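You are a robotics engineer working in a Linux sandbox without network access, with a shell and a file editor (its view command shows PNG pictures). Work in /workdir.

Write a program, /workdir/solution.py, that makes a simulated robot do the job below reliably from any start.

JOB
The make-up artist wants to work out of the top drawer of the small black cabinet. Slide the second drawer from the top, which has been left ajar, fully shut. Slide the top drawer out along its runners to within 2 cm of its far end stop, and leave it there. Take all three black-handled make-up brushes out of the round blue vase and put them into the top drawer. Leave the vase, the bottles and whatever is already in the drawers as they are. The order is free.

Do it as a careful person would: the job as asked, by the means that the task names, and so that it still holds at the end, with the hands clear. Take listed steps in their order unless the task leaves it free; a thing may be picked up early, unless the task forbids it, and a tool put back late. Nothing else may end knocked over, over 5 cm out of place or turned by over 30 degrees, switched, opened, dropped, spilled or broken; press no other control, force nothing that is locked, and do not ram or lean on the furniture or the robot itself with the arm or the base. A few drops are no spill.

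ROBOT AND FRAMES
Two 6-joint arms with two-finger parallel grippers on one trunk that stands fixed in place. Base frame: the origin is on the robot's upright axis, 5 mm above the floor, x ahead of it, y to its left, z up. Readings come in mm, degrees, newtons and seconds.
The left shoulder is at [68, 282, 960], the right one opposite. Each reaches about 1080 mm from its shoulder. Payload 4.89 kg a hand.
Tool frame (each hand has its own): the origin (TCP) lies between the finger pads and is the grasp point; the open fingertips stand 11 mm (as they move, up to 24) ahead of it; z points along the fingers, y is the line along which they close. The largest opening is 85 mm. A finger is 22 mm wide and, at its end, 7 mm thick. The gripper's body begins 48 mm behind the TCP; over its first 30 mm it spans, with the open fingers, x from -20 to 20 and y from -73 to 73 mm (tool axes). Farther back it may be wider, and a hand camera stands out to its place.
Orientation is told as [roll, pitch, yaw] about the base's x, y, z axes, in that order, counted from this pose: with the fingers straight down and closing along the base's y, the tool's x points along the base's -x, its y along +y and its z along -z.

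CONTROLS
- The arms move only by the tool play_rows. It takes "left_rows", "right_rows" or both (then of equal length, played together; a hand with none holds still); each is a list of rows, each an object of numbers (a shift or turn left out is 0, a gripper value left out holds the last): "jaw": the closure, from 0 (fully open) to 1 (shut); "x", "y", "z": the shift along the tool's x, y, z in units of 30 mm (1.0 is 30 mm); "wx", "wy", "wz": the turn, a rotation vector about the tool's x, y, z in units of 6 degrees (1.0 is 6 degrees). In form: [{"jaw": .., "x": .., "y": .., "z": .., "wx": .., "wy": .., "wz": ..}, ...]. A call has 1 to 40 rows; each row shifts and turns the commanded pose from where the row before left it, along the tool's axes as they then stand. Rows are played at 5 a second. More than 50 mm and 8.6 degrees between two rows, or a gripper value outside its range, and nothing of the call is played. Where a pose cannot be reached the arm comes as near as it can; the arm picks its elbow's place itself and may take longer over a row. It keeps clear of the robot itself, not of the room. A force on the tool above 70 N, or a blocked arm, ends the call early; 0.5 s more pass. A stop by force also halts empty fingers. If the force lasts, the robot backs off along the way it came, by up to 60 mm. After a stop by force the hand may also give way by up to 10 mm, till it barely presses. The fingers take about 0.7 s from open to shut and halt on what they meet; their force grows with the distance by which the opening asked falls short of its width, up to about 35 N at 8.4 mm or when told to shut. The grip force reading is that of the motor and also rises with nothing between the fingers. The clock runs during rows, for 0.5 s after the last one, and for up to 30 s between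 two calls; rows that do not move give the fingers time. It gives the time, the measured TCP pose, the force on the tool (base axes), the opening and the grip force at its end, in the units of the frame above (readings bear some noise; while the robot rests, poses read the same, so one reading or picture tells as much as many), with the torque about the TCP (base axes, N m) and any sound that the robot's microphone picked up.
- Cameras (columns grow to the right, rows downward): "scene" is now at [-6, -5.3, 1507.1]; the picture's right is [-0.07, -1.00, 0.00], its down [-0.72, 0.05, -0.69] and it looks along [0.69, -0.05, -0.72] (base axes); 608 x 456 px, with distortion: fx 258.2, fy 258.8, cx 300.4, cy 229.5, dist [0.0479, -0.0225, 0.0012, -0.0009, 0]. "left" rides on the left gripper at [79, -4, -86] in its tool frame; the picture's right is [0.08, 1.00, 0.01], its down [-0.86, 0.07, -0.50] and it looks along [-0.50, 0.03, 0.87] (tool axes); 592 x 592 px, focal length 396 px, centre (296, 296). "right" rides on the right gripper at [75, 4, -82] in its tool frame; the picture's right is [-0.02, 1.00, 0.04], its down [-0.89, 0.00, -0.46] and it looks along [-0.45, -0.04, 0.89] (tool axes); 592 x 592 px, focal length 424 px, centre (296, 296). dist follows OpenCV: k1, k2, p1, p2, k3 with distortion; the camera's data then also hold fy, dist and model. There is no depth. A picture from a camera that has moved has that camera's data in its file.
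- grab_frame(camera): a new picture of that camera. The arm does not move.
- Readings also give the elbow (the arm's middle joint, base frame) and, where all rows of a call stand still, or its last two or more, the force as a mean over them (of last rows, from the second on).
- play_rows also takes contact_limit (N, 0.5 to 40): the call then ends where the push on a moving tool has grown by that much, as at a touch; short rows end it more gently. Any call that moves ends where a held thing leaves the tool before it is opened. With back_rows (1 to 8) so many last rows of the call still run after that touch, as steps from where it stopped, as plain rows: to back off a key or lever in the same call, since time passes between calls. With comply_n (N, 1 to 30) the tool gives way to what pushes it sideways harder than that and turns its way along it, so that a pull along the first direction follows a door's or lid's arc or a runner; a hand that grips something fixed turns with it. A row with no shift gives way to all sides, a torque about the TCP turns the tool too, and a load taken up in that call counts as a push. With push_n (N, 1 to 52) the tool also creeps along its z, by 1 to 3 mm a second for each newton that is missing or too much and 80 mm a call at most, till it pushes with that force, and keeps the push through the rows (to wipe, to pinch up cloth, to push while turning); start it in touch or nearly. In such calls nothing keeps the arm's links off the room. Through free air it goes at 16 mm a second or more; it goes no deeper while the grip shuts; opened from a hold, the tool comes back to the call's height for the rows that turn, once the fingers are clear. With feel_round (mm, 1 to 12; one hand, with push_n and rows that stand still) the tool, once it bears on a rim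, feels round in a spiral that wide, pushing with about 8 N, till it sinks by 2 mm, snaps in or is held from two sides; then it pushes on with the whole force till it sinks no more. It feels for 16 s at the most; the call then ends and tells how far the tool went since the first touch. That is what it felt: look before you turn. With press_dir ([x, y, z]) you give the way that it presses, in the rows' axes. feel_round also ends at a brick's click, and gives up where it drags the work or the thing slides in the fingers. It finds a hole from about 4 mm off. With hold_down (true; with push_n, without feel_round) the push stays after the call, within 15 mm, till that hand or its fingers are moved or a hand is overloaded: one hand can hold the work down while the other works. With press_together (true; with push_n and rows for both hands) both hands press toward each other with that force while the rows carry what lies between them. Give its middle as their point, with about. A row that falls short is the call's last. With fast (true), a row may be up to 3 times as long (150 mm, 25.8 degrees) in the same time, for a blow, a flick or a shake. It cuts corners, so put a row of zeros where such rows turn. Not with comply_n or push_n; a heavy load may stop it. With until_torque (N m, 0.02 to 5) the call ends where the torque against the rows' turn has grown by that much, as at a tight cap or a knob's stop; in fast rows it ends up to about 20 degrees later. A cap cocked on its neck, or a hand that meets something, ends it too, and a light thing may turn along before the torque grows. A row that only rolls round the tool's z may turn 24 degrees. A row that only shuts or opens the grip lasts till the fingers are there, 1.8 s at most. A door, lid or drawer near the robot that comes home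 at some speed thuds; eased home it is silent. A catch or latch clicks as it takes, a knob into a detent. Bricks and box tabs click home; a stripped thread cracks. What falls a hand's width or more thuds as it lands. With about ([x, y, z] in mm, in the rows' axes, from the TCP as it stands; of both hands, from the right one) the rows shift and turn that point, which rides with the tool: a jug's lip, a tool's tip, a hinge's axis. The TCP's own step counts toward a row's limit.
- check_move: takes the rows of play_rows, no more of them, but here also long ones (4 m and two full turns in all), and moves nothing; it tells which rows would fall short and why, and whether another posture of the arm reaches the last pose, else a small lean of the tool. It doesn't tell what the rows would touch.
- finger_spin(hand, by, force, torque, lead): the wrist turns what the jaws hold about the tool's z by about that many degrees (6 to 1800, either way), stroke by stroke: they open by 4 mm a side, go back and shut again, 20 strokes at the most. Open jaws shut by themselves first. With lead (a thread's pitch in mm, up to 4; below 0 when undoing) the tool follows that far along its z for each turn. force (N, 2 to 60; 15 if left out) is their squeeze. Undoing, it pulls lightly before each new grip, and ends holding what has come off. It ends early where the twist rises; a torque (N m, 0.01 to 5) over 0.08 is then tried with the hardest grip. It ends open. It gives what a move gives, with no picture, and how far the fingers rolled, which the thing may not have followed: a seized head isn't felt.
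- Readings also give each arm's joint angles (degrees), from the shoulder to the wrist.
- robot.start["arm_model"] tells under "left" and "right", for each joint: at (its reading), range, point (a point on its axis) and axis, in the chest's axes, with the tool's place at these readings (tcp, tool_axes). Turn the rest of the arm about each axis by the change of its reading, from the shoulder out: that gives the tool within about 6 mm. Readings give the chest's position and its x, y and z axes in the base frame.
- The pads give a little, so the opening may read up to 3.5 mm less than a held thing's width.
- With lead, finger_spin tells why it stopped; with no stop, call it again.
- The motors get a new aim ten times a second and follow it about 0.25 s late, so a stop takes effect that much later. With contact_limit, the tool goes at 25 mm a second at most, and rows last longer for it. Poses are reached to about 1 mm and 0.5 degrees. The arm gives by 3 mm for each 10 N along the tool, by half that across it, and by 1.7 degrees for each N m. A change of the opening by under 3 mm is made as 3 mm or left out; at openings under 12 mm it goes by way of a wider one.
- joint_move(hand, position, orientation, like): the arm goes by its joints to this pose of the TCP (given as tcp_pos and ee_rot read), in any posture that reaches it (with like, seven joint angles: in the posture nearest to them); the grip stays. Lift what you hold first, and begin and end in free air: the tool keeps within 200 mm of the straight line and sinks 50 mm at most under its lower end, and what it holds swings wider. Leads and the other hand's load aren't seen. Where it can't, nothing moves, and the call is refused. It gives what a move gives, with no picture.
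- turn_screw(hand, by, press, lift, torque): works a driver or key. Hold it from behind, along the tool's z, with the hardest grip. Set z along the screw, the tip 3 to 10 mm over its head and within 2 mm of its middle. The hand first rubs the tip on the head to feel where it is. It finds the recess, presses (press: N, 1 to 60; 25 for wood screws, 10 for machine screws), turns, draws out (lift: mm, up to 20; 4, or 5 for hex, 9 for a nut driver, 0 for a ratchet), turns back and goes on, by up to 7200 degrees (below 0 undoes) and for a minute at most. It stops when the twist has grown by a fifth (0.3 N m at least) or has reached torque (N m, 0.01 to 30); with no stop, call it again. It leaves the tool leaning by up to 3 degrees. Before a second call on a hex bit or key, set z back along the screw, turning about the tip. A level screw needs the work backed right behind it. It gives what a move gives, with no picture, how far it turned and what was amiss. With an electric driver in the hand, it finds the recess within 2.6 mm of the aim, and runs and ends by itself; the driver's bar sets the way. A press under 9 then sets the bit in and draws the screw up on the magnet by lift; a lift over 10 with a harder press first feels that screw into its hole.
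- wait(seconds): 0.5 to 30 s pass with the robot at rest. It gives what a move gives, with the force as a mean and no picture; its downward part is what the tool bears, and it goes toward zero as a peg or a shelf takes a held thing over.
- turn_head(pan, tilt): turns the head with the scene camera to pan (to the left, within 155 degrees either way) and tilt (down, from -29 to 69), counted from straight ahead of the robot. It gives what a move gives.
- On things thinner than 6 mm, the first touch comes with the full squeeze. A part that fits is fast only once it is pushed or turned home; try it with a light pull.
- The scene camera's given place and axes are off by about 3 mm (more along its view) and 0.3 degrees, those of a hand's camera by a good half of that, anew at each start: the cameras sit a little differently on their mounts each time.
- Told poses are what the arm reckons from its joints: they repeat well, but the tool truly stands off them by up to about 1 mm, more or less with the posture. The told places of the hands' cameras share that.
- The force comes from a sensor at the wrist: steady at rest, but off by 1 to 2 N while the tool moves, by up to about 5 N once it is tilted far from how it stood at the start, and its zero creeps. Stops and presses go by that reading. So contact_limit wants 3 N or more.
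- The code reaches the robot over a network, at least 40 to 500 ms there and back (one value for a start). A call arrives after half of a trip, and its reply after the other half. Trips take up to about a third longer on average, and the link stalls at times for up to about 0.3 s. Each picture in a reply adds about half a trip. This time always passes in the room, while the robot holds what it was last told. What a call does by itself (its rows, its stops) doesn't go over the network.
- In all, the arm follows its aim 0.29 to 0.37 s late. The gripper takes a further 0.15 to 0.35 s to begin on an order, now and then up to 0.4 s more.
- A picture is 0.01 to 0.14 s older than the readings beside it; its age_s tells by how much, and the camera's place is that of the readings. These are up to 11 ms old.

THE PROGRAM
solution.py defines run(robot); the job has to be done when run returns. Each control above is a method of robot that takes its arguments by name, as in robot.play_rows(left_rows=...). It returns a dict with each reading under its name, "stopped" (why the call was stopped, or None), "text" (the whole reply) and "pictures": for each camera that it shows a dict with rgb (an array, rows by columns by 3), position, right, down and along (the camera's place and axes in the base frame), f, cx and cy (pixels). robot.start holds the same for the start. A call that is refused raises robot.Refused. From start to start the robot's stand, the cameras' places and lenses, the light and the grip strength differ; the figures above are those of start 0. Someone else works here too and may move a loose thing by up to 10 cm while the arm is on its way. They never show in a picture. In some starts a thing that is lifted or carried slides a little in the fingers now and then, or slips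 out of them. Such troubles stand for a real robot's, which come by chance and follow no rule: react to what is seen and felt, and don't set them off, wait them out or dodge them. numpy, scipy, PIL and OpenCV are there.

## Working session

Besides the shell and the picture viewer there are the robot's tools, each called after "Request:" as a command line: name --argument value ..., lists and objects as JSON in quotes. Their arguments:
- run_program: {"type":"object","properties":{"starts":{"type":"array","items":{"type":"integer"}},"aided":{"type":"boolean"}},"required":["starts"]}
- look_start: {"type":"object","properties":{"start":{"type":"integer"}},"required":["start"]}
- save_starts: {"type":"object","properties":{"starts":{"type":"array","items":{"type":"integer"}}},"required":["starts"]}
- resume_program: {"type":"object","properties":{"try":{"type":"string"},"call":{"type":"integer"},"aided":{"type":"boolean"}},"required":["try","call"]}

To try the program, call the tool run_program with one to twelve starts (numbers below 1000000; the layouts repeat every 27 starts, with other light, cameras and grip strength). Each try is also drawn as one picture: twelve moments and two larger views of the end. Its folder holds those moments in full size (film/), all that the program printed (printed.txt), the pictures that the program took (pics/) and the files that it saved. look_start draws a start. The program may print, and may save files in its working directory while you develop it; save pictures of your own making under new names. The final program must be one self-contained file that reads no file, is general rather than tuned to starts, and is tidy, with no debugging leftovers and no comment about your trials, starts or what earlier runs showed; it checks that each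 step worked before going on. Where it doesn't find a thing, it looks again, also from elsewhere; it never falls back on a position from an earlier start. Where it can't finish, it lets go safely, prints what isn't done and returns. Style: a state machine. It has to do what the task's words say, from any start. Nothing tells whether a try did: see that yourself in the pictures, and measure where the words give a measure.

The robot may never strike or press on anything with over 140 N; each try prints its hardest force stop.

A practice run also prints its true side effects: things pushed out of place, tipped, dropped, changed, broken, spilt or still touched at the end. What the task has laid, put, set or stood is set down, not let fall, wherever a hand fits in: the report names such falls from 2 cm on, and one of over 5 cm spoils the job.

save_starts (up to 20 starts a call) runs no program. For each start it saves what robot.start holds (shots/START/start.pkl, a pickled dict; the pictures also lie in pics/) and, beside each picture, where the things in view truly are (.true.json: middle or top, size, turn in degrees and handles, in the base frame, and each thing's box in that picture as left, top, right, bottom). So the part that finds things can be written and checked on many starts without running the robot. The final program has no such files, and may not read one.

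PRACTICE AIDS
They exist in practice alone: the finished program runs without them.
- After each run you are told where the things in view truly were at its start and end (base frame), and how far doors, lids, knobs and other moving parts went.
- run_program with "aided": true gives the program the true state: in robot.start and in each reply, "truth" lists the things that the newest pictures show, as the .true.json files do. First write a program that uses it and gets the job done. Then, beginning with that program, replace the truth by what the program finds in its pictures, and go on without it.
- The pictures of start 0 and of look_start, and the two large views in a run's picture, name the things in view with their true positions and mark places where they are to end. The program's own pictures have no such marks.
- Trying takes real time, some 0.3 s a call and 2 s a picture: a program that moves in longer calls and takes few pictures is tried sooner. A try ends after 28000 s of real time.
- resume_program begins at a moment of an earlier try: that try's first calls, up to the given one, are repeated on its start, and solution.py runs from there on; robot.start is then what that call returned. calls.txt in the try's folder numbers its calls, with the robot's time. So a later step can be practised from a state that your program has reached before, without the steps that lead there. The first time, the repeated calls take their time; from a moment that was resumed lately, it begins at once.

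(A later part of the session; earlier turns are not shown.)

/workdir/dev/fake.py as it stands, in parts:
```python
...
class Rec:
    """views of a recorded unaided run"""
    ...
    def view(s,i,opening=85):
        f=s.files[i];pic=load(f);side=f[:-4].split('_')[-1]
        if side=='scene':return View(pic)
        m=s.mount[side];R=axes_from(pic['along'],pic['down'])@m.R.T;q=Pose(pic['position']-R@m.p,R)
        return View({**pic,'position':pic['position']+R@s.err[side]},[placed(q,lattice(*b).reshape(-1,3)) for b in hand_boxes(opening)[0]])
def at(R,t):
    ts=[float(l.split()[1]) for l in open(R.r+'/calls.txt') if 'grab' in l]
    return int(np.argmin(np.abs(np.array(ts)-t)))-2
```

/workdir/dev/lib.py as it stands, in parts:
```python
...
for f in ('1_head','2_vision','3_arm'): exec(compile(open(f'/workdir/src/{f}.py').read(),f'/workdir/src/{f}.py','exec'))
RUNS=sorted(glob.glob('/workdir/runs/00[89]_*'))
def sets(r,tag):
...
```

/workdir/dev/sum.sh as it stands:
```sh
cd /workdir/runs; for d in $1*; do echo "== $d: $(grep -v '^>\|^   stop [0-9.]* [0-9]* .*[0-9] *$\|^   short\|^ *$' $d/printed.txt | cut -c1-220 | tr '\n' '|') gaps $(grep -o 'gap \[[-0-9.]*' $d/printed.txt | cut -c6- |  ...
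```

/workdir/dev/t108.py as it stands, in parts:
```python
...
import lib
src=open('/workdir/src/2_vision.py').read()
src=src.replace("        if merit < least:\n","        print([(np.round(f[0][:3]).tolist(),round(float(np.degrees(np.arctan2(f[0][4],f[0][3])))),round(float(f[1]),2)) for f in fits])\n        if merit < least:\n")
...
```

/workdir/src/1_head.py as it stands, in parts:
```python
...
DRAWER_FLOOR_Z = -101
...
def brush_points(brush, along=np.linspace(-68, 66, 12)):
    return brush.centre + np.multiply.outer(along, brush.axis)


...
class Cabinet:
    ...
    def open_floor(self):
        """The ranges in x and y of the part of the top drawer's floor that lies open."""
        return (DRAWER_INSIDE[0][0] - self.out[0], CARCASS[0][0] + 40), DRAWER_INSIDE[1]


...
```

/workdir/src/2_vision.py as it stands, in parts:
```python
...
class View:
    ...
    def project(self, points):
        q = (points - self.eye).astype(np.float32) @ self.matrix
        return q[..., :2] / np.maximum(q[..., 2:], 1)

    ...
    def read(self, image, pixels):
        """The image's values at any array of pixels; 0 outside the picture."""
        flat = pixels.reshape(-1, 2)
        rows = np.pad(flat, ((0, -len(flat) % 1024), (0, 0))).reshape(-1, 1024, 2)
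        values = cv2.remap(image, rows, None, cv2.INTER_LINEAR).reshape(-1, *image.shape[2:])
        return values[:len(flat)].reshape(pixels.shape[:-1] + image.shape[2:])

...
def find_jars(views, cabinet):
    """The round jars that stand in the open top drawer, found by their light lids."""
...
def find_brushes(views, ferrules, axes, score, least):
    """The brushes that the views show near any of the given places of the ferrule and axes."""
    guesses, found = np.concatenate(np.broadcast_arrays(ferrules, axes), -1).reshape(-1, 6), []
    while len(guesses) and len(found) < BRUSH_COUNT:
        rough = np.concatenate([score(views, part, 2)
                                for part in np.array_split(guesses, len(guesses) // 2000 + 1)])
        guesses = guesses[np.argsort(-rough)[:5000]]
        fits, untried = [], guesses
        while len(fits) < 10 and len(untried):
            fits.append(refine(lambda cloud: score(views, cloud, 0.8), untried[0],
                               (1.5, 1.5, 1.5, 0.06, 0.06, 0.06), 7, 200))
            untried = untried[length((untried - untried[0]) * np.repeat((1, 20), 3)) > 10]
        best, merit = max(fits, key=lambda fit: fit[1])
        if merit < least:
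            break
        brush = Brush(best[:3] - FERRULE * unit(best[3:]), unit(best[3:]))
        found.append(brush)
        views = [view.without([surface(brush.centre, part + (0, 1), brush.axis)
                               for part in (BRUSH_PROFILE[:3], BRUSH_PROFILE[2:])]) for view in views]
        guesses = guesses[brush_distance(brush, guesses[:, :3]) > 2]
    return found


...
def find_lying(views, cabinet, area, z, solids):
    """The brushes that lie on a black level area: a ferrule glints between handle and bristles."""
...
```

Request:
run_program --starts '[135,136,137,138,139,140,141,142,144,146,147,161]'

```text
start 135: the program ran to its end; ended at 380 s after 265 calls; force stops 0; side effects: none; picture: runs/025_start135/film.png
truly, at the start (base frame, mm): black cabinet second drawer middle [778.0, 124.0, 523.0], slid to 96.2 (shut 0.0, open 300.0); black cabinet top drawer middle [875.0, 121.0, 712.0], slid to 0.0 (shut 0.0, open 300.0); make-up brush middle [783.0, -18.0, 938.0], turned -150.0 degrees; make-up brush middle [814.0, 5.0, 938.0], turned 66.0 degrees; make-up brush middle [818.0, -33.0, 938.0], turned -54.0 degrees; mousse bottle middle [737.0, -35.0, 924.0], turned -42.0 degrees; smoothing lotion bottle middle [829.0, 252.0, 958.0], turned 86.0 degrees; scalp tonic bottle middle [829.0, 112.0, 934.0], turned -52.0 degrees; globe vase middle [805.0, -15.0, 899.0], turned 6.0 degrees
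truly, at the end (base frame, mm): black cabinet second drawer middle [875.0, 121.0, 523.0], slid to 0.0 (shut 0.0, open 300.0); black cabinet top drawer middle [576.0, 130.0, 712.0], slid to 298.7 (shut 0.0, open 300.0); make-up brush middle [572.0, 116.0, 667.0], turned -137.0 degrees; inside of the black cabinet top drawer top [644.0, 128.0, 660.0], turned -2.0 degrees; make-up brush middle [528.0, 229.0, 667.0], turned 44.0 degrees; make-up brush middle [496.0, 37.0, 667.0], turned -35.0 degrees
truly, parts that move: black cabinet second drawer slides from 0 (shut) to 300 (open) mm: 96.2 at the start, 0 to 96.6 on the way, 0 at the end; black cabinet top drawer slides from 0 (shut) to 300 (open) mm: 0 at the start, 0 to 300 on the way, 298.7 at the end; black cabinet third drawer slides from 0 (shut) to 300 (open) mm: 0 at the start, 0 to 0 on the way, 0 at the end

start 136: the program ran to its end; ended at 452 s after 367 calls; force stops 0; side effects: none; picture: runs/025_start136/film.png
truly, at the start (base frame, mm): black cabinet second drawer middle [777.0, 137.0, 526.0], slid to 97.4 (shut 0.0, open 300.0); black cabinet top drawer middle [874.0, 144.0, 715.0], slid to 0.0 (shut 0.0, open 300.0); make-up brush middle [800.0, -3.0, 941.0], turned -174.0 degrees; make-up brush middle [832.0, 19.0, 941.0], turned 66.0 degrees; make-up brush middle [835.0, -19.0, 941.0], turned -46.0 degrees; smoothing lotion bottle middle [775.0, 280.0, 964.0], turned 137.0 degrees; mousse bottle middle [752.0, -25.0, 926.0], turned -36.0 degrees; scalp tonic bottle middle [816.0, 131.0, 943.0], turned -50.0 degrees; globe vase middle [823.0, -1.0, 902.0], turned 6.0 degrees
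truly, at the end (base frame, mm): black cabinet second drawer middle [874.0, 144.0, 526.0], slid to -0.0 (shut 0.0, open 300.0); black cabinet top drawer middle [575.0, 124.0, 715.0], slid to 299.7 (shut 0.0, open 300.0); make-up brush middle [583.0, 209.0, 670.0], turned -88.0 degrees; inside of the black cabinet top drawer top [643.0, 129.0, 663.0], turned 4.0 degrees; make-up brush middle [530.0, 102.0, 669.0], turned -162.0 degrees
truly, parts that move: black cabinet second drawer slides from 0 (shut) to 300 (open) mm: 97.4 at the start, 0 to 98.1 on the way, -0 at the end; black cabinet top drawer slides from 0 (shut) to 300 (open) mm: 0 at the start, 0 to 300 on the way, 299.7 at the end; black cabinet third drawer slides from 0 (shut) to 300 (open) mm: 0 at the start, 0 to 0 on the way, 0 at the end

start 137: the program ran to its end; ended at 369 s after 256 calls; force stops 0; side effects: none; picture: runs/025_start137/film.png
truly, at the start (base frame, mm): black cabinet second drawer middle [742.0, 6.0, 535.0], slid to 127.3 (shut 0.0, open 300.0); black cabinet top drawer middle [869.0, -7.0, 725.0], slid to 0.0 (shut 0.0, open 300.0); make-up brush middle [769.0, -141.0, 950.0], turned 167.0 degrees; make-up brush middle [806.0, -130.0, 950.0], turned 47.0 degrees; make-up brush middle [797.0, -167.0, 950.0], turned -73.0 degrees; mousse bottle middle [719.0, -152.0, 932.0], turned -46.0 degrees; globe vase middle [791.0, -146.0, 911.0], turned -13.0 degrees; volume lotion bottle middle [876.0, -169.0, 994.0], turned -16.0 degrees; scalp tonic bottle middle [786.0, -39.0, 950.0], turned -75.0 degrees; texture lotion bottle middle [916.0, -101.0, 986.0], turned -21.0 degrees; smoothing lotion bottle middle [857.0, 97.0, 971.0], turned 144.0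 degrees; tea tree lotion bottle middle [952.0, -194.0, 944.0], turned 26.0 degrees
truly, at the end (base frame, mm): black cabinet second drawer middle [869.0, -7.0, 535.0], slid to 0.0 (shut 0.0, open 300.0); black cabinet top drawer middle [571.0, 25.0, 725.0], slid to 299.2 (shut 0.0, open 300.0); make-up brush middle [591.0, 121.0, 679.0], turned -82.0 degrees; inside of the black cabinet top drawer top [638.0, 17.0, 672.0], turned -6.0 degrees; make-up brush middle [487.0, -48.0, 679.0], turned 130.0 degrees; make-up brush middle [555.0, 28.0, 679.0], turned 9.0 degrees
truly, parts that move: black cabinet second drawer slides from 0 (shut) to 300 (open) mm: 127.3 at the start, -0 to 127.8 on the way, 0 at the end; black cabinet top drawer slides from 0 (shut) to 300 (open) mm: 0 at the start, 0 to 300 on the way, 299.2 at the end; black cabinet third drawer slides from 0 (shut) to 300 (open) mm: 0 at the start, 0 to 0 on the way, 0 at the end

start 138: the program ran to its end; ended at 382 s after 278 calls; force stops 0; side effects: none; picture: runs/025_start138/film.png
truly, at the start (base frame, mm): black cabinet second drawer middle [760.0, 150.0, 524.0], slid to 138.9 (shut 0.0, open 300.0); black cabinet top drawer middle [899.0, 155.0, 713.0], slid to 0.0 (shut 0.0, open 300.0); make-up brush middle [820.0, 1.0, 939.0], turned 179.0 degrees; inside of the black cabinet top drawer top [966.0, 157.0, 661.0], turned 2.0 degrees; make-up brush middle [853.0, 19.0, 939.0], turned 59.0 degrees; make-up brush middle [852.0, -19.0, 939.0], turned -61.0 degrees; smoothing lotion bottle middle [844.0, 292.0, 971.0], turned 143.0 degrees; scalp tonic bottle middle [827.0, 116.0, 938.0], turned 4.0 degrees; mousse bottle middle [781.0, 45.0, 927.0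], turned -58.0 degrees; globe vase middle [842.0, 1.0, 900.0], turned -1.0 degrees
truly, at the end (base frame, mm): black cabinet second drawer middle [899.0, 155.0, 524.0], slid to 0.0 (shut 0.0, open 300.0); black cabinet top drawer middle [600.0, 144.0, 713.0], slid to 298.7 (shut 0.0, open 300.0); make-up brush middle [601.0, 127.0, 668.0], turned -132.0 degrees; inside of the black cabinet top drawer top [668.0, 147.0, 661.0], turned 2.0 degrees; make-up brush middle [610.0, 227.0, 668.0], turned 161.0 degrees
truly, parts that move: black cabinet second drawer slides from 0 (shut) to 300 (open) mm: 138.9 at the start, 0 to 139.9 on the way, 0 at the end; black cabinet top drawer slides from 0 (shut) to 300 (open) mm: 0 at the start, 0 to 300 on the way, 298.7 at the end; black cabinet third drawer slides from 0 (shut) to 300 (open) mm: 0 at the start, 0 to 0 on the way, 0 at the end

start 139: the program ran to its end; ended at 488 s after 270 calls; force stops 0; side effects: none; picture: runs/025_start139/film.png
truly, at the start (base frame, mm): black cabinet second drawer middle [685.0, 214.0, 520.0], slid to 137.7 (shut 0.0, open 300.0); black cabinet top drawer middle [822.0, 231.0, 709.0], slid to 0.0 (shut 0.0, open 300.0); make-up brush middle [754.0, 86.0, 934.0], turned -164.0 degrees; make-up brush middle [789.0, 102.0, 934.0], turned 53.0 degrees; make-up brush middle [790.0, 68.0, 934.0], turned -38.0 degrees; smoothing lotion bottle middle [730.0, 285.0, 964.0], turned 68.0 degrees; mousse bottle middle [715.0, 37.0, 918.0], turned -35.0 degrees; scalp tonic bottle middle [797.0, 203.0, 933.0], turned -23.0 degrees
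truly, at the end (base frame, mm): black cabinet second drawer middle [822.0, 231.0, 520.0], slid to -0.0 (shut 0.0, open 300.0); black cabinet top drawer middle [525.0, 195.0, 709.0], slid to 298.8 (shut 0.0, open 300.0); inside of the black cabinet top drawer top [593.0, 203.0, 656.0], turned 7.0 degrees; make-up brush middle [452.0, 286.0, 663.0], turned 37.0 degrees; make-up brush middle [523.0, 162.0, 663.0], turned 51.0 degrees; smoothing lotion bottle middle [730.0, 285.0, 964.0], turned 68.0 degrees
truly, parts that move: black cabinet second drawer slides from 0 (shut) to 300 (open) mm: 137.7 at the start, 0 to 138.6 on the way, -0 at the end; black cabinet top drawer slides from 0 (shut) to 300 (open) mm: 0 at the start, 0 to 300 on the way, 298.8 at the end; black cabinet third drawer slides from 0 (shut) to 300 (open) mm: 0 at the start, 0 to 0 on the way, 0 at the end

start 140: the program ran to its end; ended at 419 s after 311 calls; force stops 0; side effects: none; picture: runs/025_start140/film.png
truly, at the start (base frame, mm): black cabinet second drawer middle [689.0, 139.0, 537.0], slid to 128.1 (shut 0.0, open 300.0); black cabinet top drawer middle [817.0, 143.0, 726.0], slid to 0.0 (shut 0.0, open 300.0); make-up brush middle [737.0, -6.0, 951.0], turned -170.0 degrees; make-up brush middle [766.0, 19.0, 951.0], turned 64.0 degrees; make-up brush middle [773.0, -19.0, 951.0], turned -50.0 degrees; mousse bottle middle [693.0, -37.0, 936.0], turned -66.0 degrees; globe vase middle [759.0, -2.0, 913.0], turned 10.0 degrees; volume lotion bottle middle [846.0, -6.0, 994.0], turned 6.0 degrees; smoothing lotion bottle middle [721.0, 190.0, 982.0], turned 152.0 degrees; scalp tonic bottle middle [743.0, 119.0, 952.0], turned -60.0 degrees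; texture lotion bottle middle [848.0, 116.0, 995.0], turned 12.0 degrees; tea tree lotion bottle middle [918.0, -3.0, 947.0], turned 22.0 degrees
truly, at the end (base frame, mm): black cabinet second drawer middle [817.0, 143.0, 537.0], slid to 0.0 (shut 0.0, open 300.0); black cabinet top drawer middle [518.0, 133.0, 726.0], slid to 299.1 (shut 0.0, open 300.0); inside of the black cabinet top drawer top [585.0, 136.0, 673.0], turned 2.0 degrees; make-up brush middle [459.0, 31.0, 680.0], turned 149.0 degrees; make-up brush middle [554.0, 105.0, 680.0], turned 33.0 degrees; smoothing lotion bottle middle [721.0, 190.0, 982.0], turned 152.0 degrees
truly, parts that move: black cabinet second drawer slides from 0 (shut) to 300 (open) mm: 128.1 at the start, -0 to 129 on the way, 0 at the end; black cabinet top drawer slides from 0 (shut) to 300 (open) mm: 0 at the start, 0 to 300 on the way, 299.1 at the end; black cabinet third drawer slides from 0 (shut) to 300 (open) mm: 0 at the start, 0 to 0 on the way, 0 at the end

start 141: the program ran to its end; ended at 423 s after 309 calls; force stops 0; side effects: none; picture: runs/025_start141/film.png
truly, at the start (base frame, mm): black cabinet second drawer middle [711.0, 164.0, 523.0], slid to 103.6 (shut 0.0, open 300.0); black cabinet top drawer middle [814.0, 174.0, 712.0], slid to 0.0 (shut 0.0, open 300.0); make-up brush middle [747.0, 18.0, 937.0], turned -167.0 degrees; make-up brush middle [776.0, 44.0, 937.0], turned 73.0 degrees; make-up brush middle [784.0, 7.0, 937.0], turned -47.0 degrees; smoothing lotion bottle middle [703.0, 275.0, 968.0], turned 73.0 degrees; scalp tonic bottle middle [719.0, 124.0, 936.0], turned -33.0 degrees; mousse bottle middle [698.0, 2.0, 924.0], turned -34.0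 degrees; texture lotion bottle middle [830.0, 147.0, 982.0], turned 20.0 degrees; globe vase middle [769.0, 23.0, 899.0], turned 13.0 degrees; volume lotion bottle middle [855.0, 17.0, 985.0], turned -4.0 degrees
truly, at the end (base frame, mm): black cabinet second drawer middle [814.0, 174.0, 523.0], slid to 0.0 (shut 0.0, open 300.0); black cabinet top drawer middle [517.0, 144.0, 712.0], slid to 299.0 (shut 0.0, open 300.0); make-up brush middle [536.0, 227.0, 666.0], turned -84.0 degrees; inside of the black cabinet top drawer top [584.0, 151.0, 659.0], turned 6.0 degrees; make-up brush middle [498.0, 145.0, 666.0], turned 20.0 degrees; smoothing lotion bottle middle [703.0, 275.0, 968.0], turned 73.0 degrees
truly, parts that move: black cabinet second drawer slides from 0 (shut) to 300 (open) mm: 103.6 at the start, 0 to 104.4 on the way, 0 at the end; black cabinet top drawer slides from 0 (shut) to 300 (open) mm: 0 at the start, 0 to 300 on the way, 299 at the end; black cabinet third drawer slides from 0 (shut) to 300 (open) mm: 0 at the start, 0 to 0 on the way, 0 at the end

start 142: the program ran to its end; ended at 434 s after 257 calls; force stops 0; side effects: none; picture: runs/025_start142/film.png
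truly, at the start (base frame, mm): black cabinet second drawer middle [730.0, 35.0, 520.0], slid to 113.1 (shut 0.0, open 300.0); black cabinet top drawer middle [842.0, 27.0, 709.0], slid to 0.0 (shut 0.0, open 300.0); make-up brush middle [750.0, -113.0, 935.0], turned -173.0 degrees; make-up brush middle [781.0, -91.0, 935.0], turned 67.0 degrees; make-up brush middle [785.0, -128.0, 935.0], turned -53.0 degrees; smoothing lotion bottle middle [744.0, 134.0, 964.0], turned 41.0 degrees; mousse bottle middle [698.0, -123.0, 923.0], turned -44.0 degrees; globe vase middle [772.0, -111.0, 896.0], turned 7.0 degrees; volume lotion bottle middle [855.0, -134.0, 987.0], turned -14.0 degrees; scalp tonic bottle middle [784.0, 28.0, 931.0], turned -12.0 degrees
truly, at the end (base frame, mm): black cabinet second drawer middle [842.0, 27.0, 520.0], slid to 0.0 (shut 0.0, open 300.0); black cabinet top drawer middle [544.0, 49.0, 709.0], slid to 298.9 (shut 0.0, open 300.0); make-up brush middle [473.0, 76.0, 664.0], turned 146.0 degrees; inside of the black cabinet top drawer top [612.0, 44.0, 657.0], turned -4.0 degrees; make-up brush middle [458.0, -39.0, 664.0], turned 148.0 degrees; make-up brush middle [539.0, 54.0, 664.0], turned 10.0 degrees
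truly, parts that move: black cabinet second drawer slides from 0 (shut) to 300 (open) mm: 113.1 at the start, 0 to 113.6 on the way, 0 at the end; black cabinet top drawer slides from 0 (shut) to 300 (open) mm: 0 at the start, 0 to 300 on the way, 298.9 at the end; black cabinet third drawer slides from 0 (shut) to 300 (open) mm: 0 at the start, 0 to 0 on the way, 0 at the end

start 144: the program ran to its end; ended at 382 s after 324 calls; force stops 0; side effects: none; picture: runs/025_start144/film.png
truly, at the start (base frame, mm): black cabinet second drawer middle [720.0, 127.0, 531.0], slid to 98.1 (shut 0.0, open 300.0); black cabinet top drawer middle [818.0, 134.0, 721.0], slid to 0.0 (shut 0.0, open 300.0); make-up brush middle [747.0, -23.0, 946.0], turned -179.0 degrees; make-up brush middle [774.0, 5.0, 946.0], turned 76.0 degrees; make-up brush middle [784.0, -32.0, 946.0], turned -44.0 degrees; mousse bottle middle [698.0, -36.0, 937.0], turned -36.0 degrees; smoothing lotion bottle middle [788.0, 222.0, 978.0], turned 44.0 degrees; globe vase middle [769.0, -16.0, 907.0], turned 16.0 degrees; volume lotion bottle middle [855.0, -24.0, 986.0], turned -6.0 degrees
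truly, at the end (base frame, mm): black cabinet second drawer middle [818.0, 134.0, 531.0], slid to -0.0 (shut 0.0, open 300.0); black cabinet top drawer middle [520.0, 111.0, 721.0], slid to 299.3 (shut 0.0, open 300.0); make-up brush middle [524.0, 213.0, 675.0], turned -72.0 degrees; inside of the black cabinet top drawer top [587.0, 116.0, 668.0], turned 4.0 degrees; make-up brush middle [454.0, 10.0, 675.0], turned 151.0 degrees; make-up brush middle [508.0, 114.0, 675.0], turned 18.0 degrees
truly, parts that move: black cabinet second drawer slides from 0 (shut) to 300 (open) mm: 98.1 at the start, -0 to 98.1 on the way, -0 at the end; black cabinet top drawer slides from 0 (shut) to 300 (open) mm: 0 at the start, 0 to 300 on the way, 299.3 at the end; black cabinet third drawer slides from 0 (shut) to 300 (open) mm: 0 at the start, 0 to 0 on the way, 0 at the end

start 146: the program ran to its end; ended at 573 s after 310 calls; force stops 0; side effects: none; picture: runs/025_start146/film.png
truly, at the start (base frame, mm): black cabinet second drawer middle [692.0, 24.0, 529.0], slid to 132.6 (shut 0.0, open 300.0); black cabinet top drawer middle [825.0, 15.0, 718.0], slid to 0.0 (shut 0.0, open 300.0); make-up brush middle [733.0, -131.0, 944.0], turned 165.0 degrees; make-up brush middle [770.0, -121.0, 944.0], turned 45.0 degrees; make-up brush middle [760.0, -158.0, 944.0], turned -75.0 degrees; smoothing lotion bottle middle [823.0, 148.0, 976.0], turned 64.0 degrees; scalp tonic bottle middle [749.0, 18.0, 944.0], turned -53.0 degrees; mousse bottle middle [683.0, -94.0, 929.0], turned -75.0 degrees; volume lotion bottle middle [838.0, -147.0, 986.0], turned -14.0 degrees; globe vase middle [754.0, -136.0, 905.0], turned -15.0 degrees;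 texture lotion bottle middle [828.0, -46.0, 979.0], turned 0.0 degrees
truly, at the end (base frame, mm): black cabinet second drawer middle [825.0, 15.0, 529.0], slid to 0.0 (shut 0.0, open 300.0); black cabinet top drawer middle [526.0, 36.0, 718.0], slid to 299.4 (shut 0.0, open 300.0); make-up brush middle [557.0, 115.0, 672.0], turned -94.0 degrees; inside of the black cabinet top drawer top [593.0, 31.0, 665.0], turned -4.0 degrees; make-up brush middle [496.0, -38.0, 673.0], turned 66.0 degrees; make-up brush middle [509.0, 37.0, 673.0], turned -60.0 degrees
truly, parts that move: black cabinet second drawer slides from 0 (shut) to 300 (open) mm: 132.6 at the start, -0 to 133.7 on the way, 0 at the end; black cabinet top drawer slides from 0 (shut) to 300 (open) mm: 0 at the start, 0 to 300 on the way, 299.4 at the end; black cabinet third drawer slides from 0 (shut) to 300 (open) mm: 0 at the start, 0 to 0 on the way, 0 at the end

start 147: the program ran to its end; ended at 460 s after 279 calls; force stops 0; side effects: none; picture: runs/025_start147/film.png
truly, at the start (base frame, mm): black cabinet second drawer middle [691.0, 147.0, 533.0], slid to 138.1 (shut 0.0, open 300.0); black cabinet top drawer middle [829.0, 147.0, 723.0], slid to 0.0 (shut 0.0, open 300.0); make-up brush middle [744.0, 8.0, 948.0], turned -179.0 degrees; make-up brush middle [777.0, 28.0, 948.0], turned 49.0 degrees; make-up brush middle [778.0, -10.0, 948.0], turned -59.0 degrees; smoothing lotion bottle middle [777.0, 272.0, 975.0], turned 40.0 degrees; mousse bottle middle [718.0, -48.0, 935.0], turned -28.0 degrees; scalp tonic bottle middle [748.0, 128.0, 949.0], turned -14.0 degrees; globe vase middle [766.0, 8.0, 909.0], turned 1.0 degrees; volume lotion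 bottle middle [854.0, -13.0, 986.0], turned -10.0 degrees
truly, at the end (base frame, mm): black cabinet second drawer middle [829.0, 147.0, 533.0], slid to 0.0 (shut 0.0, open 300.0); black cabinet top drawer middle [529.0, 147.0, 723.0], slid to 299.7 (shut 0.0, open 300.0); make-up brush middle [512.0, 151.0, 677.0], turned 11.0 degrees; inside of the black cabinet top drawer top [597.0, 147.0, 670.0], turned 0.0 degrees; make-up brush middle [487.0, 50.0, 677.0], turned 103.0 degrees; make-up brush middle [501.0, 267.0, 677.0], turned -124.0 degrees
truly, parts that move: black cabinet second drawer slides from 0 (shut) to 300 (open) mm: 138.1 at the start, 0 to 138.6 on the way, 0 at the end; black cabinet top drawer slides from 0 (shut) to 300 (open) mm: 0 at the start, 0 to 300 on the way, 299.7 at the end; black cabinet third drawer slides from 0 (shut) to 300 (open) mm: 0 at the start, 0 to 0 on the way, 0 at the end

start 161: the program ran to its end; ended at 412 s after 258 calls; force stops 0; side effects: none; picture: runs/025_start161/film.png
truly, at the start (base frame, mm): black cabinet second drawer middle [781.0, 40.0, 522.0], slid to 98.8 (shut 0.0, open 300.0); black cabinet top drawer middle [879.0, 32.0, 711.0], slid to 0.0 (shut 0.0, open 300.0); make-up brush middle [786.0, -104.0, 936.0], turned 172.0 degrees; make-up brush middle [821.0, -90.0, 936.0], turned 52.0 degrees; make-up brush middle [816.0, -128.0, 936.0], turned -68.0 degrees; mousse bottle middle [733.0, -117.0, 919.0], turned -45.0 degrees; smoothing lotion bottle middle [790.0, 101.0, 968.0], turned 39.0 degrees; globe vase middle [808.0, -107.0, 898.0], turned -8.0 degrees; volume lotion bottle middle [896.0, -113.0, 991.0], turned -10.0 degrees; scalp tonic bottle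 middle [791.0, 7.0, 934.0], turned 9.0 degrees; texture lotion bottle middle [863.0, 14.0, 973.0], turned 33.0 degrees; tea tree lotion bottle middle [970.0, -148.0, 936.0], turned 48.0 degrees
truly, at the end (base frame, mm): black cabinet second drawer middle [879.0, 32.0, 522.0], slid to 0.0 (shut 0.0, open 300.0); black cabinet top drawer middle [582.0, 57.0, 711.0], slid to 298.4 (shut 0.0, open 300.0); make-up brush middle [599.0, 148.0, 665.0], turned -80.0 degrees; inside of the black cabinet top drawer top [649.0, 51.0, 658.0], turned -5.0 degrees; make-up brush middle [585.0, -24.0, 665.0], turned 72.0 degrees; make-up brush middle [582.0, 44.0, 665.0], turned 37.0 degrees
truly, parts that move: black cabinet second drawer slides from 0 (shut) to 300 (open) mm: 98.8 at the start, 0 to 98.9 on the way, 0 at the end; black cabinet top drawer slides from 0 (shut) to 300 (open) mm: 0 at the start, 0 to 300 on the way, 298.4 at the end; black cabinet third drawer slides from 0 (shut) to 300 (open) mm: 0 at the start, 0 to 0 on the way, 0 at the end
```

```bash
cd /workdir; sh dev/sum.sh 025; for d in runs/025*; do echo $d $(grep '> survey_drawer' $d/printed.txt | tail -1 | sed 's/.*laid//'); done
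```

```text
== 025_start135: Done.| gaps 15. 7.1 15.  short 13.2 25.7 13.2 14.4  limits 20 20 4 4 8 4 
== 025_start136: search: a brush is neither in the vase, nor in the drawer, nor on the top|search: a brush is neither in the vase, nor in the drawer, nor on the top|search: a brush is neither in the vase, nor in the drawer, nor on the top|Not done: 1 of the brushes not seen in the top drawer| gaps 14. 9.8 14.8  short 12.6 13.9 14.4  limits 20 20 4 4 4 
== 025_start137:    SOUND 45.5 thud|Done.| gaps 13. 10. 14.4  short 16.0 11.6 13.0  limits 20 20 4 4 4 
== 025_start138: Done.| gaps 13.9 14.2 13.9  short 11.4 11.3 11.5  limits 20 20 4 4 4 
== 025_start139:    SOUND 61.1 thud|Done.| gaps 12.7 12.2 14.3  short 17.3 17.1 11.1 11.3  limits 20 20 4 8 4 4 
== 025_start140:    SOUND 46.1 thud|search: a brush is neither in the vase, nor in the drawer, nor on the top|Done.| gaps 12.9 9.3 13.3  short 11.0 10.8 15.1  limits 20 20 4 4 4 
== 025_start141: Done.| gaps 13. 9.2 13.8  short 11.2 10.9 11.0  limits 20 20 4 4 4 
== 025_start142:    SOUND 55.3 thud|Done.| gaps 13.8 9.4 7.1  short 11.8 11.5 12.0  limits 20 20 4 4 4 
== 025_start144: Done.| gaps 12.8 7.2 13.3  short 11.2 11.4 11.0  limits 20 20 4 4 4 
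== 025_start146:    SOUND 59.4 thud|lay: the brush met no ground where it was to lie|lay: the brush met no ground where it was to lie|lay: the brush met no ground where it was to lie|Done.| gaps 14.5 14.1 14.3  short 12.9 12.1 5.1  limits 20 20 4 4 4 
== 025_start147: open_top: the left hand did not arrive: it fell short|Done.| gaps 13.6 14.3 12.8  short 11.7 12.8 16.4  limits 20 20 4 4 4 
== 025_start161: Done.| gaps 14.4 11.9 13.5  short 12.2 12.1 17.1 12.1  limits 20 20 4 4 4 8 
runs/025_start135 [572.4 115.4 668.6] [528. 228.8 665.8] [494.9 37.4 666.8]
runs/025_start136 [529.3 101.7 670.1] [581.5 208.5 669.6]
runs/025_start137 [554.9 28.3 680.5] [486.3 -46.7 680.3] [590.6 122.2 680.3]
runs/025_start138 [554.8 104.7 669.5] [605. 132.5 670. ] [608.7 227.3 669.5]
runs/025_start139 [450. 285.5 664.5] [461.7 89.5 665.1] [522.5 161.7 665. ]
runs/025_start140 [457.9 30.6 681.4] [433.8 224.8 681.8] [548.3 102.2 681.8]
runs/025_start141 [497.3 145. 667.9] [440.9 137.7 666.6] [535.5 227.4 667.1]
runs/025_start142 [539.1 55.2 665.9] [473.2 76.8 664.2] [457.3 -37.6 664.5]
runs/025_start144 [507.1 114.3 676.3] [524.4 213.5 675.7] [452.8 9.8 677.6]
runs/025_start146 [557. 113.5 674.1] [509.4 34. 676.4] [496.5 -39.1 673.2]
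runs/025_start147 [513.5 151.1 676.7] [487.8 49.9 678.1] [501.6 266.6 678.3]
runs/025_start161 [587.5 46. 664.8] [600.3 146.9 664.4] [585.9 -25.6 665. ]
```

```bash
cd /workdir && for s in 136 146; do echo == $s; cut -c1-250 runs/025_start$s/printed.txt | grep -v '^ *$'; done; head -12 runs/025_start147/printed.txt | cut -c1-200; cd dev; cat > t136.py <<'E'
from fake import *
import lib
src=open('/workdir/src/2_vision.py').read()
src=src.replace("        if merit < least:\n","        print([(np.round(f[0][:3]).astype(int).tolist(),round(float(np.degrees(np.arctan2(f[0][4],f[0][3])))),round(float(f[1]),2)) for f in sorted(fits,key=lambda f:-f[1])[:3]])\n        if merit < least:\n")
exec(src,lib.__dict__)
import fake;fake.View=lib.View
R=Rec('/workdir/runs/'+sys.argv[1]);c=R.cab;c.out=[299.8,0,0]
rows=[]
ts=[float(l.split()[2]) for l in R.txt.split('\n') if l.startswith('> survey_drawer')]
for j in sys.argv[2:]:
    k=at(R,ts[int(j)]+.2);V=[R.view(i) for i in range(k-2,k+1)]
    print('t',ts[int(j)]);B=lib.find_lying(V,c,c.open_floor(),DRAWER_FLOOR_Z,lib.find_jars(V,c))
    row=[]
    for v in V:
        im=(np.clip(v.rgb,0,1)**0.7*255).astype(np.uint8).copy()
        for b in B:
            for p in v.project(brush_points(b)[[0,-1]]):cv2.circle(im,tuple(p.astype(int).tolist()),2,(255,0,0),-1)
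        row.append(im[:450])
    rows.append(np.hstack(row))
cv2.imwrite('m.png',np.vstack(rows)[...,::-1])
E
python t136.py 025_start136 2 3
```

```text
== 136
> locate 23.8 cpu1 [684.7 132.8 764.4] 3.4 [ 0. 98.  0.] None [ 2.8  1.  -3.8] [ 0.7 -1.4 -2.9]
   stop 43.5 20 [676.6, 133.4, 584.2] [-2.0, 3.3, -0.5] 9.7 
> shut_second 51.3 cpu0 [684.7 132.8 764.4] 3.4 [0. 0. 0.] None
   stop 73.2 20 [377.3, 113.4, 773.1] [-0.1, -0.9, 1.1] 9.7 
> open_top 87.5 cpu0 [684.7 132.8 764.4] 3.4 [300.   0.   0.] None pres out301.0
> survey_drawer 95.4 cpu1 [640.9 128.  663.4] laid
> survey_top 110.0 cpu5
> survey_vase 128.5 cpu10 [821.9  -1.6 865.4] [815 130 154   1] [751 -25 121   1] [908 -14 228   1] [905  66 252   1] [1066  179  269    0] [773 278 197   0] [1134  118  301    0] [1078   26  140    0] [932 161 218   0] [980   0 156   0] pres 0.58 0.
> pick 157.6 cpu4 pres b0.37 v0.45 0.42 nan right [834.  -18.7 940.4] head 68 tilt 63 gap [14.] 11.2
   stop 176.5 4 [542.8, 69.9, 689.5] [0.5, -0.2, -0.8] 11.2 
   short 12.6
> lay 181.3 cpu2
> survey_drawer 192.1 cpu2 [643.1 128.8 663.4] laid [529.1 102.  670.3]
> survey_vase 206.0 cpu3 pres v0.43 0.58 0.50 0.36 0.35 [829.8  19.2 940.1] [799.5  -3.7 940.2]
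> pick 226.8 cpu2 pres b0.29 v0.53 0.34 nan right [799.5  -3.7 940.2] head 110 tilt 72 gap [9.8] 10.8
   stop 241.1 4 [560.1, 205.6, 690.0] [-0.1, 0.9, 0.6] 10.8 
   short 13.9
> lay 246.0 cpu1
> survey_drawer 261.0 cpu3 [641.7 127.5 663.4] laid [529.9 101.2 671.9] [582.6 207.  670.2]
> survey_vase 275.8 cpu2 pres v0.44 0.56 0.50 0.38 0.37 [827.3  20.2 940. ]
> pick 296.2 cpu3 pres b0.43 v0.59 0.53 nan right [827.3  20.2 940. ] head 64 tilt 42 gap [14.8] 11.2
   stop 312.5 4 [515.5, 153.1, 700.6] [1.1, -0.3, -2.2] 11.2 
   short 14.4
> lay 317.4 cpu2
> survey_drawer 327.7 cpu2 [641.8 128.1 663.4] laid [527.9 101.  670.1] [581.9 207.5 670.3]
> survey_vase 342.1 cpu1 pres v0.50 0.58 0.52 0.38 0.37
> search 356.4 cpu2
search: a brush is neither in the vase, nor in the drawer, nor on the top
> survey_drawer 367.5 cpu2 [641.5 128.1 663.4] laid [528.9 101.7 669.8] [581.7 207.6 670.2]
> survey_vase 382.4 cpu1 pres v0.47 0.60 0.45 0.38 0.36
> search 398.6 cpu2
search: a brush is neither in the vase, nor in the drawer, nor on the top
> survey_drawer 411.3 cpu2 [641.4 128.  663.4] laid [529.3 101.7 670.1] [581.5 208.5 669.6]
> survey_vase 426.7 cpu1 pres v0.54 0.59 0.53 0.44 0.37
> search 439.4 cpu2
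search: a brush is neither in the vase, nor in the drawer, nor on the top
> check_top 447.6 cpu0 pres out301.0
> park 451.9 cpu0
Not done: 1 of the brushes not seen in the top drawer
== 146
> locate 34.2 cpu1 [633.5  29.5 768. ] -3.5 [  0. 133.   0.] None [ 1.3 -0.7 -2.4] [ 2.1  0.8 -2.9]
   stop 59.4 20 [626.1, 29.4, 587.8] [-4.9, 0.5, 2.4] 9.5 
   SOUND 59.4 thud
> shut_second 69.1 cpu0 [633.5  29.5 768. ] -3.5 [0. 0. 0.] None
   stop 94.0 20 [325.9, 51.0, 777.6] [-0.6, -2.4, 2.5] 9.5 
> open_top 113.0 cpu0 [633.5  29.5 768. ] -3.5 [299.9   0.    0. ] None pres out299.0
> survey_drawer 127.0 cpu1 [592.   30.8 667. ] laid
> survey_top 150.3 cpu5
> survey_vase 174.8 cpu9 [ 753.  -136.2  869. ] [748  18 150   0] [682 -93 122   1] [ 837 -146  235    1] [1010 -111  308    0] [827 -46 221   1] [822 146 214   0] [1000    3  272    0] [ 974 -174  152    0] [921  27 217   0] [ 887 -115   78    0] pr
> pick 206.6 cpu3 pres b0.33 v0.62 nan right [ 759.4 -157.2  943.4] head 105 tilt 69 gap [14.5] 11.0
   stop 227.6 4 [502.1, 69.8, 693.3] [-0.8, 0.2, -0.1] 11.0 
   short 12.9
> lay 233.4 cpu2
> survey_drawer 249.8 cpu2 [591.9  30.7 667. ] laid [509.   36.8 673.4]
> survey_vase 270.3 cpu3 pres v0.46 0.54 0.42 0.42 [ 732.5 -130.6  943.2] [ 768.9 -120.2  943. ]
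> pick 294.0 cpu2 pres b0.38 v0.74 0.34 right [ 732.5 -130.6  943.2] head 84 tilt 73 gap [14.1] 11.0
   stop 310.8 4 [528.8, 116.8, 691.7] [0.0, 1.1, 0.2] 10.6 
   short 12.1
> lay 316.8 cpu1
> survey_drawer 334.9 cpu2 [592.5  30.4 667. ] laid [509.   35.9 674.1] [557.1 113.5 674. ]
> survey_vase 356.3 cpu2 pres v0.51 0.56 0.42 0.43 [ 768.4 -119.9  943.4]
> pick 379.5 cpu1 pres b0.50 v0.62 nan right [ 768.4 -119.9  943.4] head 64 tilt 67 gap [14.3] 11.0
> lay 400.6 cpu1
lay: the brush met no ground where it was to lie
> survey_drawer 415.8 cpu2 [592.5  30.4 667. ] laid [556.6 115.8 673.8] [508.5  37.  674.7]
> lay 439.3 cpu1
lay: the brush met no ground where it was to lie
> survey_drawer 454.5 cpu2 [592.5  30.4 667. ] laid [557.2 114.2 673.7] [508.7  37.2 673.9] [502.2  46.1 674.2]
> lay 478.3 cpu1
lay: the brush met no ground where it was to lie
> survey_drawer 493.4 cpu2 [592.5  30.4 667. ] laid [556.7 113.5 675.5] [508.6  36.9 675.5]
   stop 510.9 4 [481.0, -28.5, 696.7] [0.0, 1.0, -0.3] 10.3 
   short 5.1
> lay 516.9 cpu1
> survey_drawer 534.3 cpu2 [592.5  30.3 667. ] laid [557.  113.5 674.1] [509.4  34.  676.4] [496.5 -39.1 673.2]
> survey_vase 555.8 cpu1 pres v0.58 0.58 0.38 0.35
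> check_top 567.9 cpu0 pres out298.0
> park 573.2 cpu0
Done.
> locate 30.5 cpu1 [638.1 149.8 772.7] 0.1 [  0. 137.   0.] None [-1.5  0.9  1.6] [ 2.2 -0.3 -2.2]
   stop 53.6 20 [630.0, 148.8, 592.1] [-1.8, -1.4, 0.2] 9.7 
> shut_second 62.2 cpu0 [638.1 149.8 772.7] 0.1 [0. 0. 0.] None
> open_top 90.8 cpu0 [638.1 149.8 772.7] 0.1 [271.8   0.    0. ] None
open_top: the left hand did not arrive: it fell short
   stop 125.1 20 [331.4, 149.1, 781.8] [-2.0, -3.8, -0.4] 9.7 
> open_top 143.1 cpu0 [638.1 149.8 772.7] 0.1 [299.1   0.    0. ] None pres out269.0 out299.0
> survey_drawer 155.8 cpu1 [597.  147.2 671.7] laid
> survey_top 177.4 cpu6
> survey_vase 202.0 cpu9 [767.5   7.8 873.7] [748 127 151   1] [718 -48 123   1] [854 -13 225   1] [868  65 240   1] [1082  107  292    0] [778 271 203   0] [1012  -25  155    0] [1026  197  252    0]
> pick 232.4 cpu2 pres b0.35 v0.49 0.42 right [744.8   7.8 947.8] head -17 tilt 69 gap [13.6] 11.1
   stop 249.1 4 [503.8, 183.3, 696.8] [-1.1, 1.9, 0.7] 10.8 
t 261.0
[([539, 73, 674], -72, 0.9), ([539, 73, 676], -72, 0.88), ([540, 72, 672], -72, 0.86)]
[([553, 206, 671], -178, 0.78), ([553, 205, 673], -178, 0.75), ([550, 209, 671], -172, 0.54)]
[([667, -40, 669], -178, 0.25), ([669, -40, 671], 7, 0.25), ([563, 176, 671], -140, 0.24)]
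t 327.7
[([538, 73, 671], -71, 0.84), ([552, 206, 671], -178, 0.82), ([510, 156, 679], -51, 0.82)]
[([552, 206, 671], -178, 0.82), ([552, 205, 675], -177, 0.63), ([555, 206, 671], -178, 0.58)]
[([531, 133, 671], -48, 0.29), ([533, 132, 674], 101, 0.27), ([666, -38, 669], 9, 0.26)]
```

View /workdir/dev/m.png

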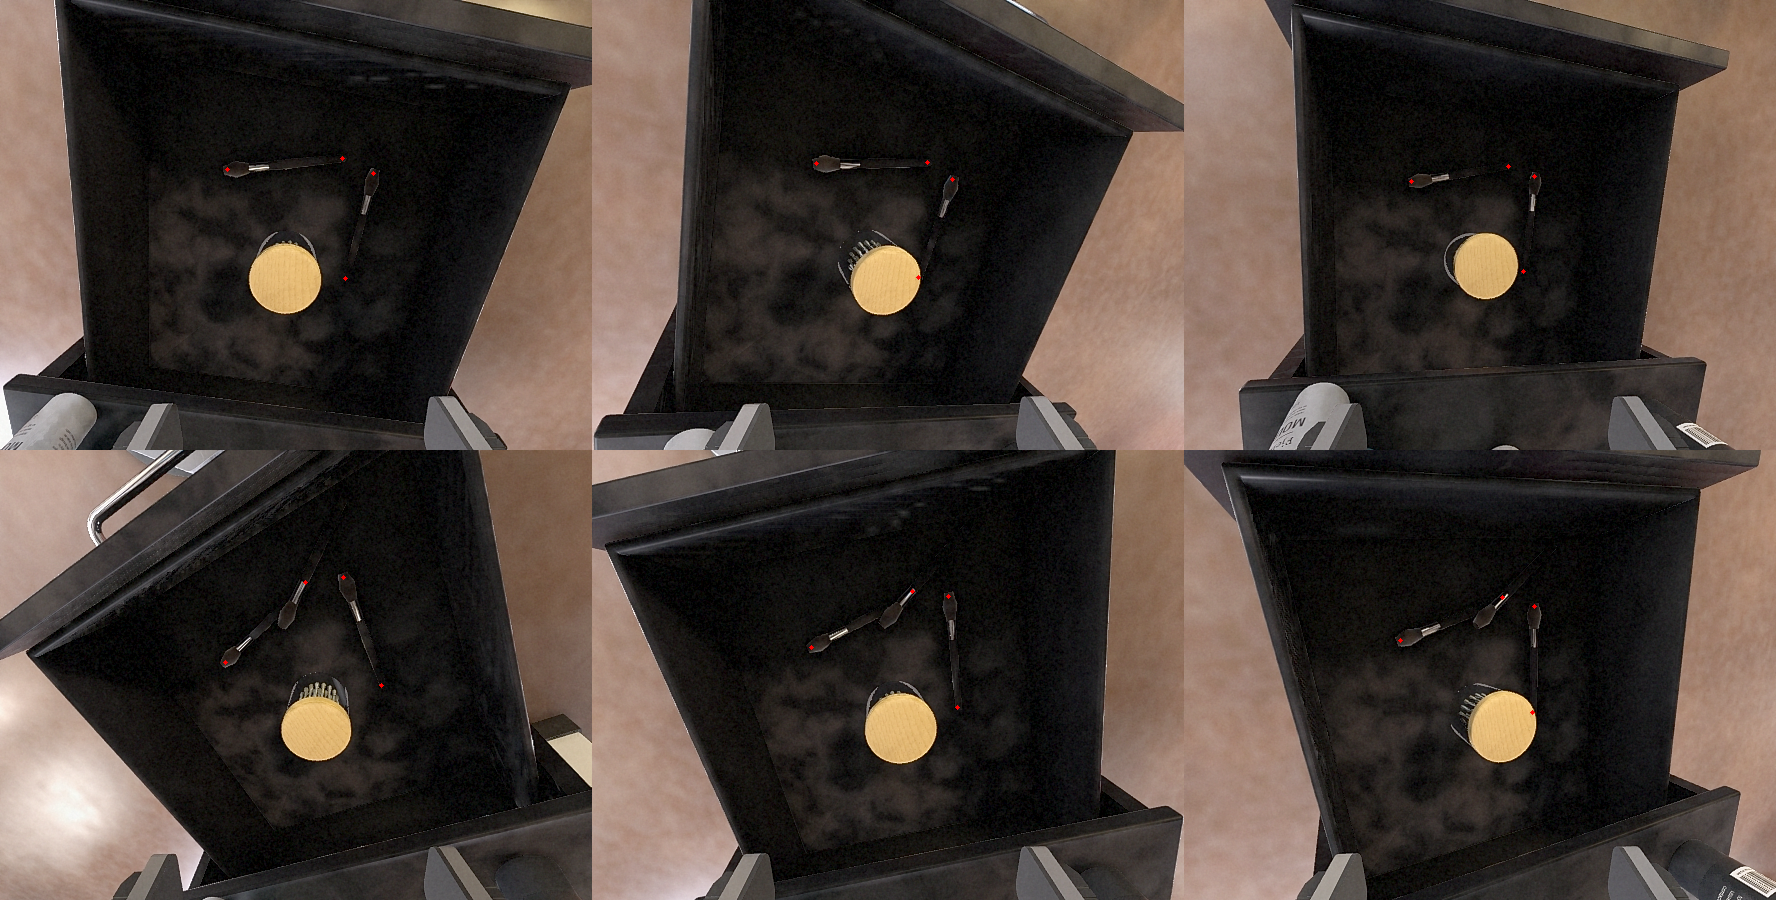

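```bash
cd /workdir/dev; python t136.py 025_start146 5; cp m.png m2.png; python t136.py 025_start140 3; python -c "
import cv2,numpy as np;cv2.imwrite('m.png',np.vstack([cv2.imread('m2.png'),cv2.imread('m.png')]))"; awk '$2>62 && $2<128' ../runs/025_start147/calls.txt | tr '\n' ';'
```

```text
t 493.4
[([527, 116, 676], 176, 0.68), ([526, 115, 679], 176, 0.62), ([502, 66, 677], 103, 0.58)]
[([502, 66, 677], 103, 0.58), ([500, 65, 680], 99, 0.51), ([623, 56, 678], -172, 0.38)]
[([623, 56, 678], -172, 0.38), ([637, 57, 676], 176, 0.37), ([629, 60, 672], 6, 0.37)]
t 343.6
[([473, 56, 683], 61, 0.78), ([473, 57, 685], 61, 0.75), ([448, 198, 684], -58, 0.69)]
[([448, 198, 684], -58, 0.69), ([448, 198, 684], -58, 0.69), ([531, 134, 683], 125, 0.43)]
[([531, 134, 683], 125, 0.43), ([538, 130, 683], 127, 0.42), ([531, 135, 683], 125, 0.42)]
43 62.2 s wait;44 62.5 s grab_frame;45 63.0 s check_move;46 63.4 s check_move;47 65.1 s play_rows;48 67.0 s play_rows;49 69.3 s play_rows;50 71.2 s play_rows;51 82.8 s play_rows;52 85.2 s play_rows;53 86.3 s play_rows;54 87.4 s play_rows;55 89.8 s play_rows;56 90.8 s play_rows;57 91.2 s check_move;58 97.3 s play_rows;59 97.6 s check_move;60 101.5 s play_rows;61 102.8 s wait;62 103.0 s grab_frame;63 103.5 s check_move;64 105.2 s play_rows;65 106.5 s wait;66 106.8 s grab_frame;67 107.3 s check_move;68 107.6 s check_move;69 108.0 s check_move;70 112.5 s play_rows;71 113.6 s play_rows;72 117.1 s play_rows;73 119.5 s play_rows;74 121.4 s play_rows;75 125.1 s play_rows;76 127.7 s play_rows;
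```

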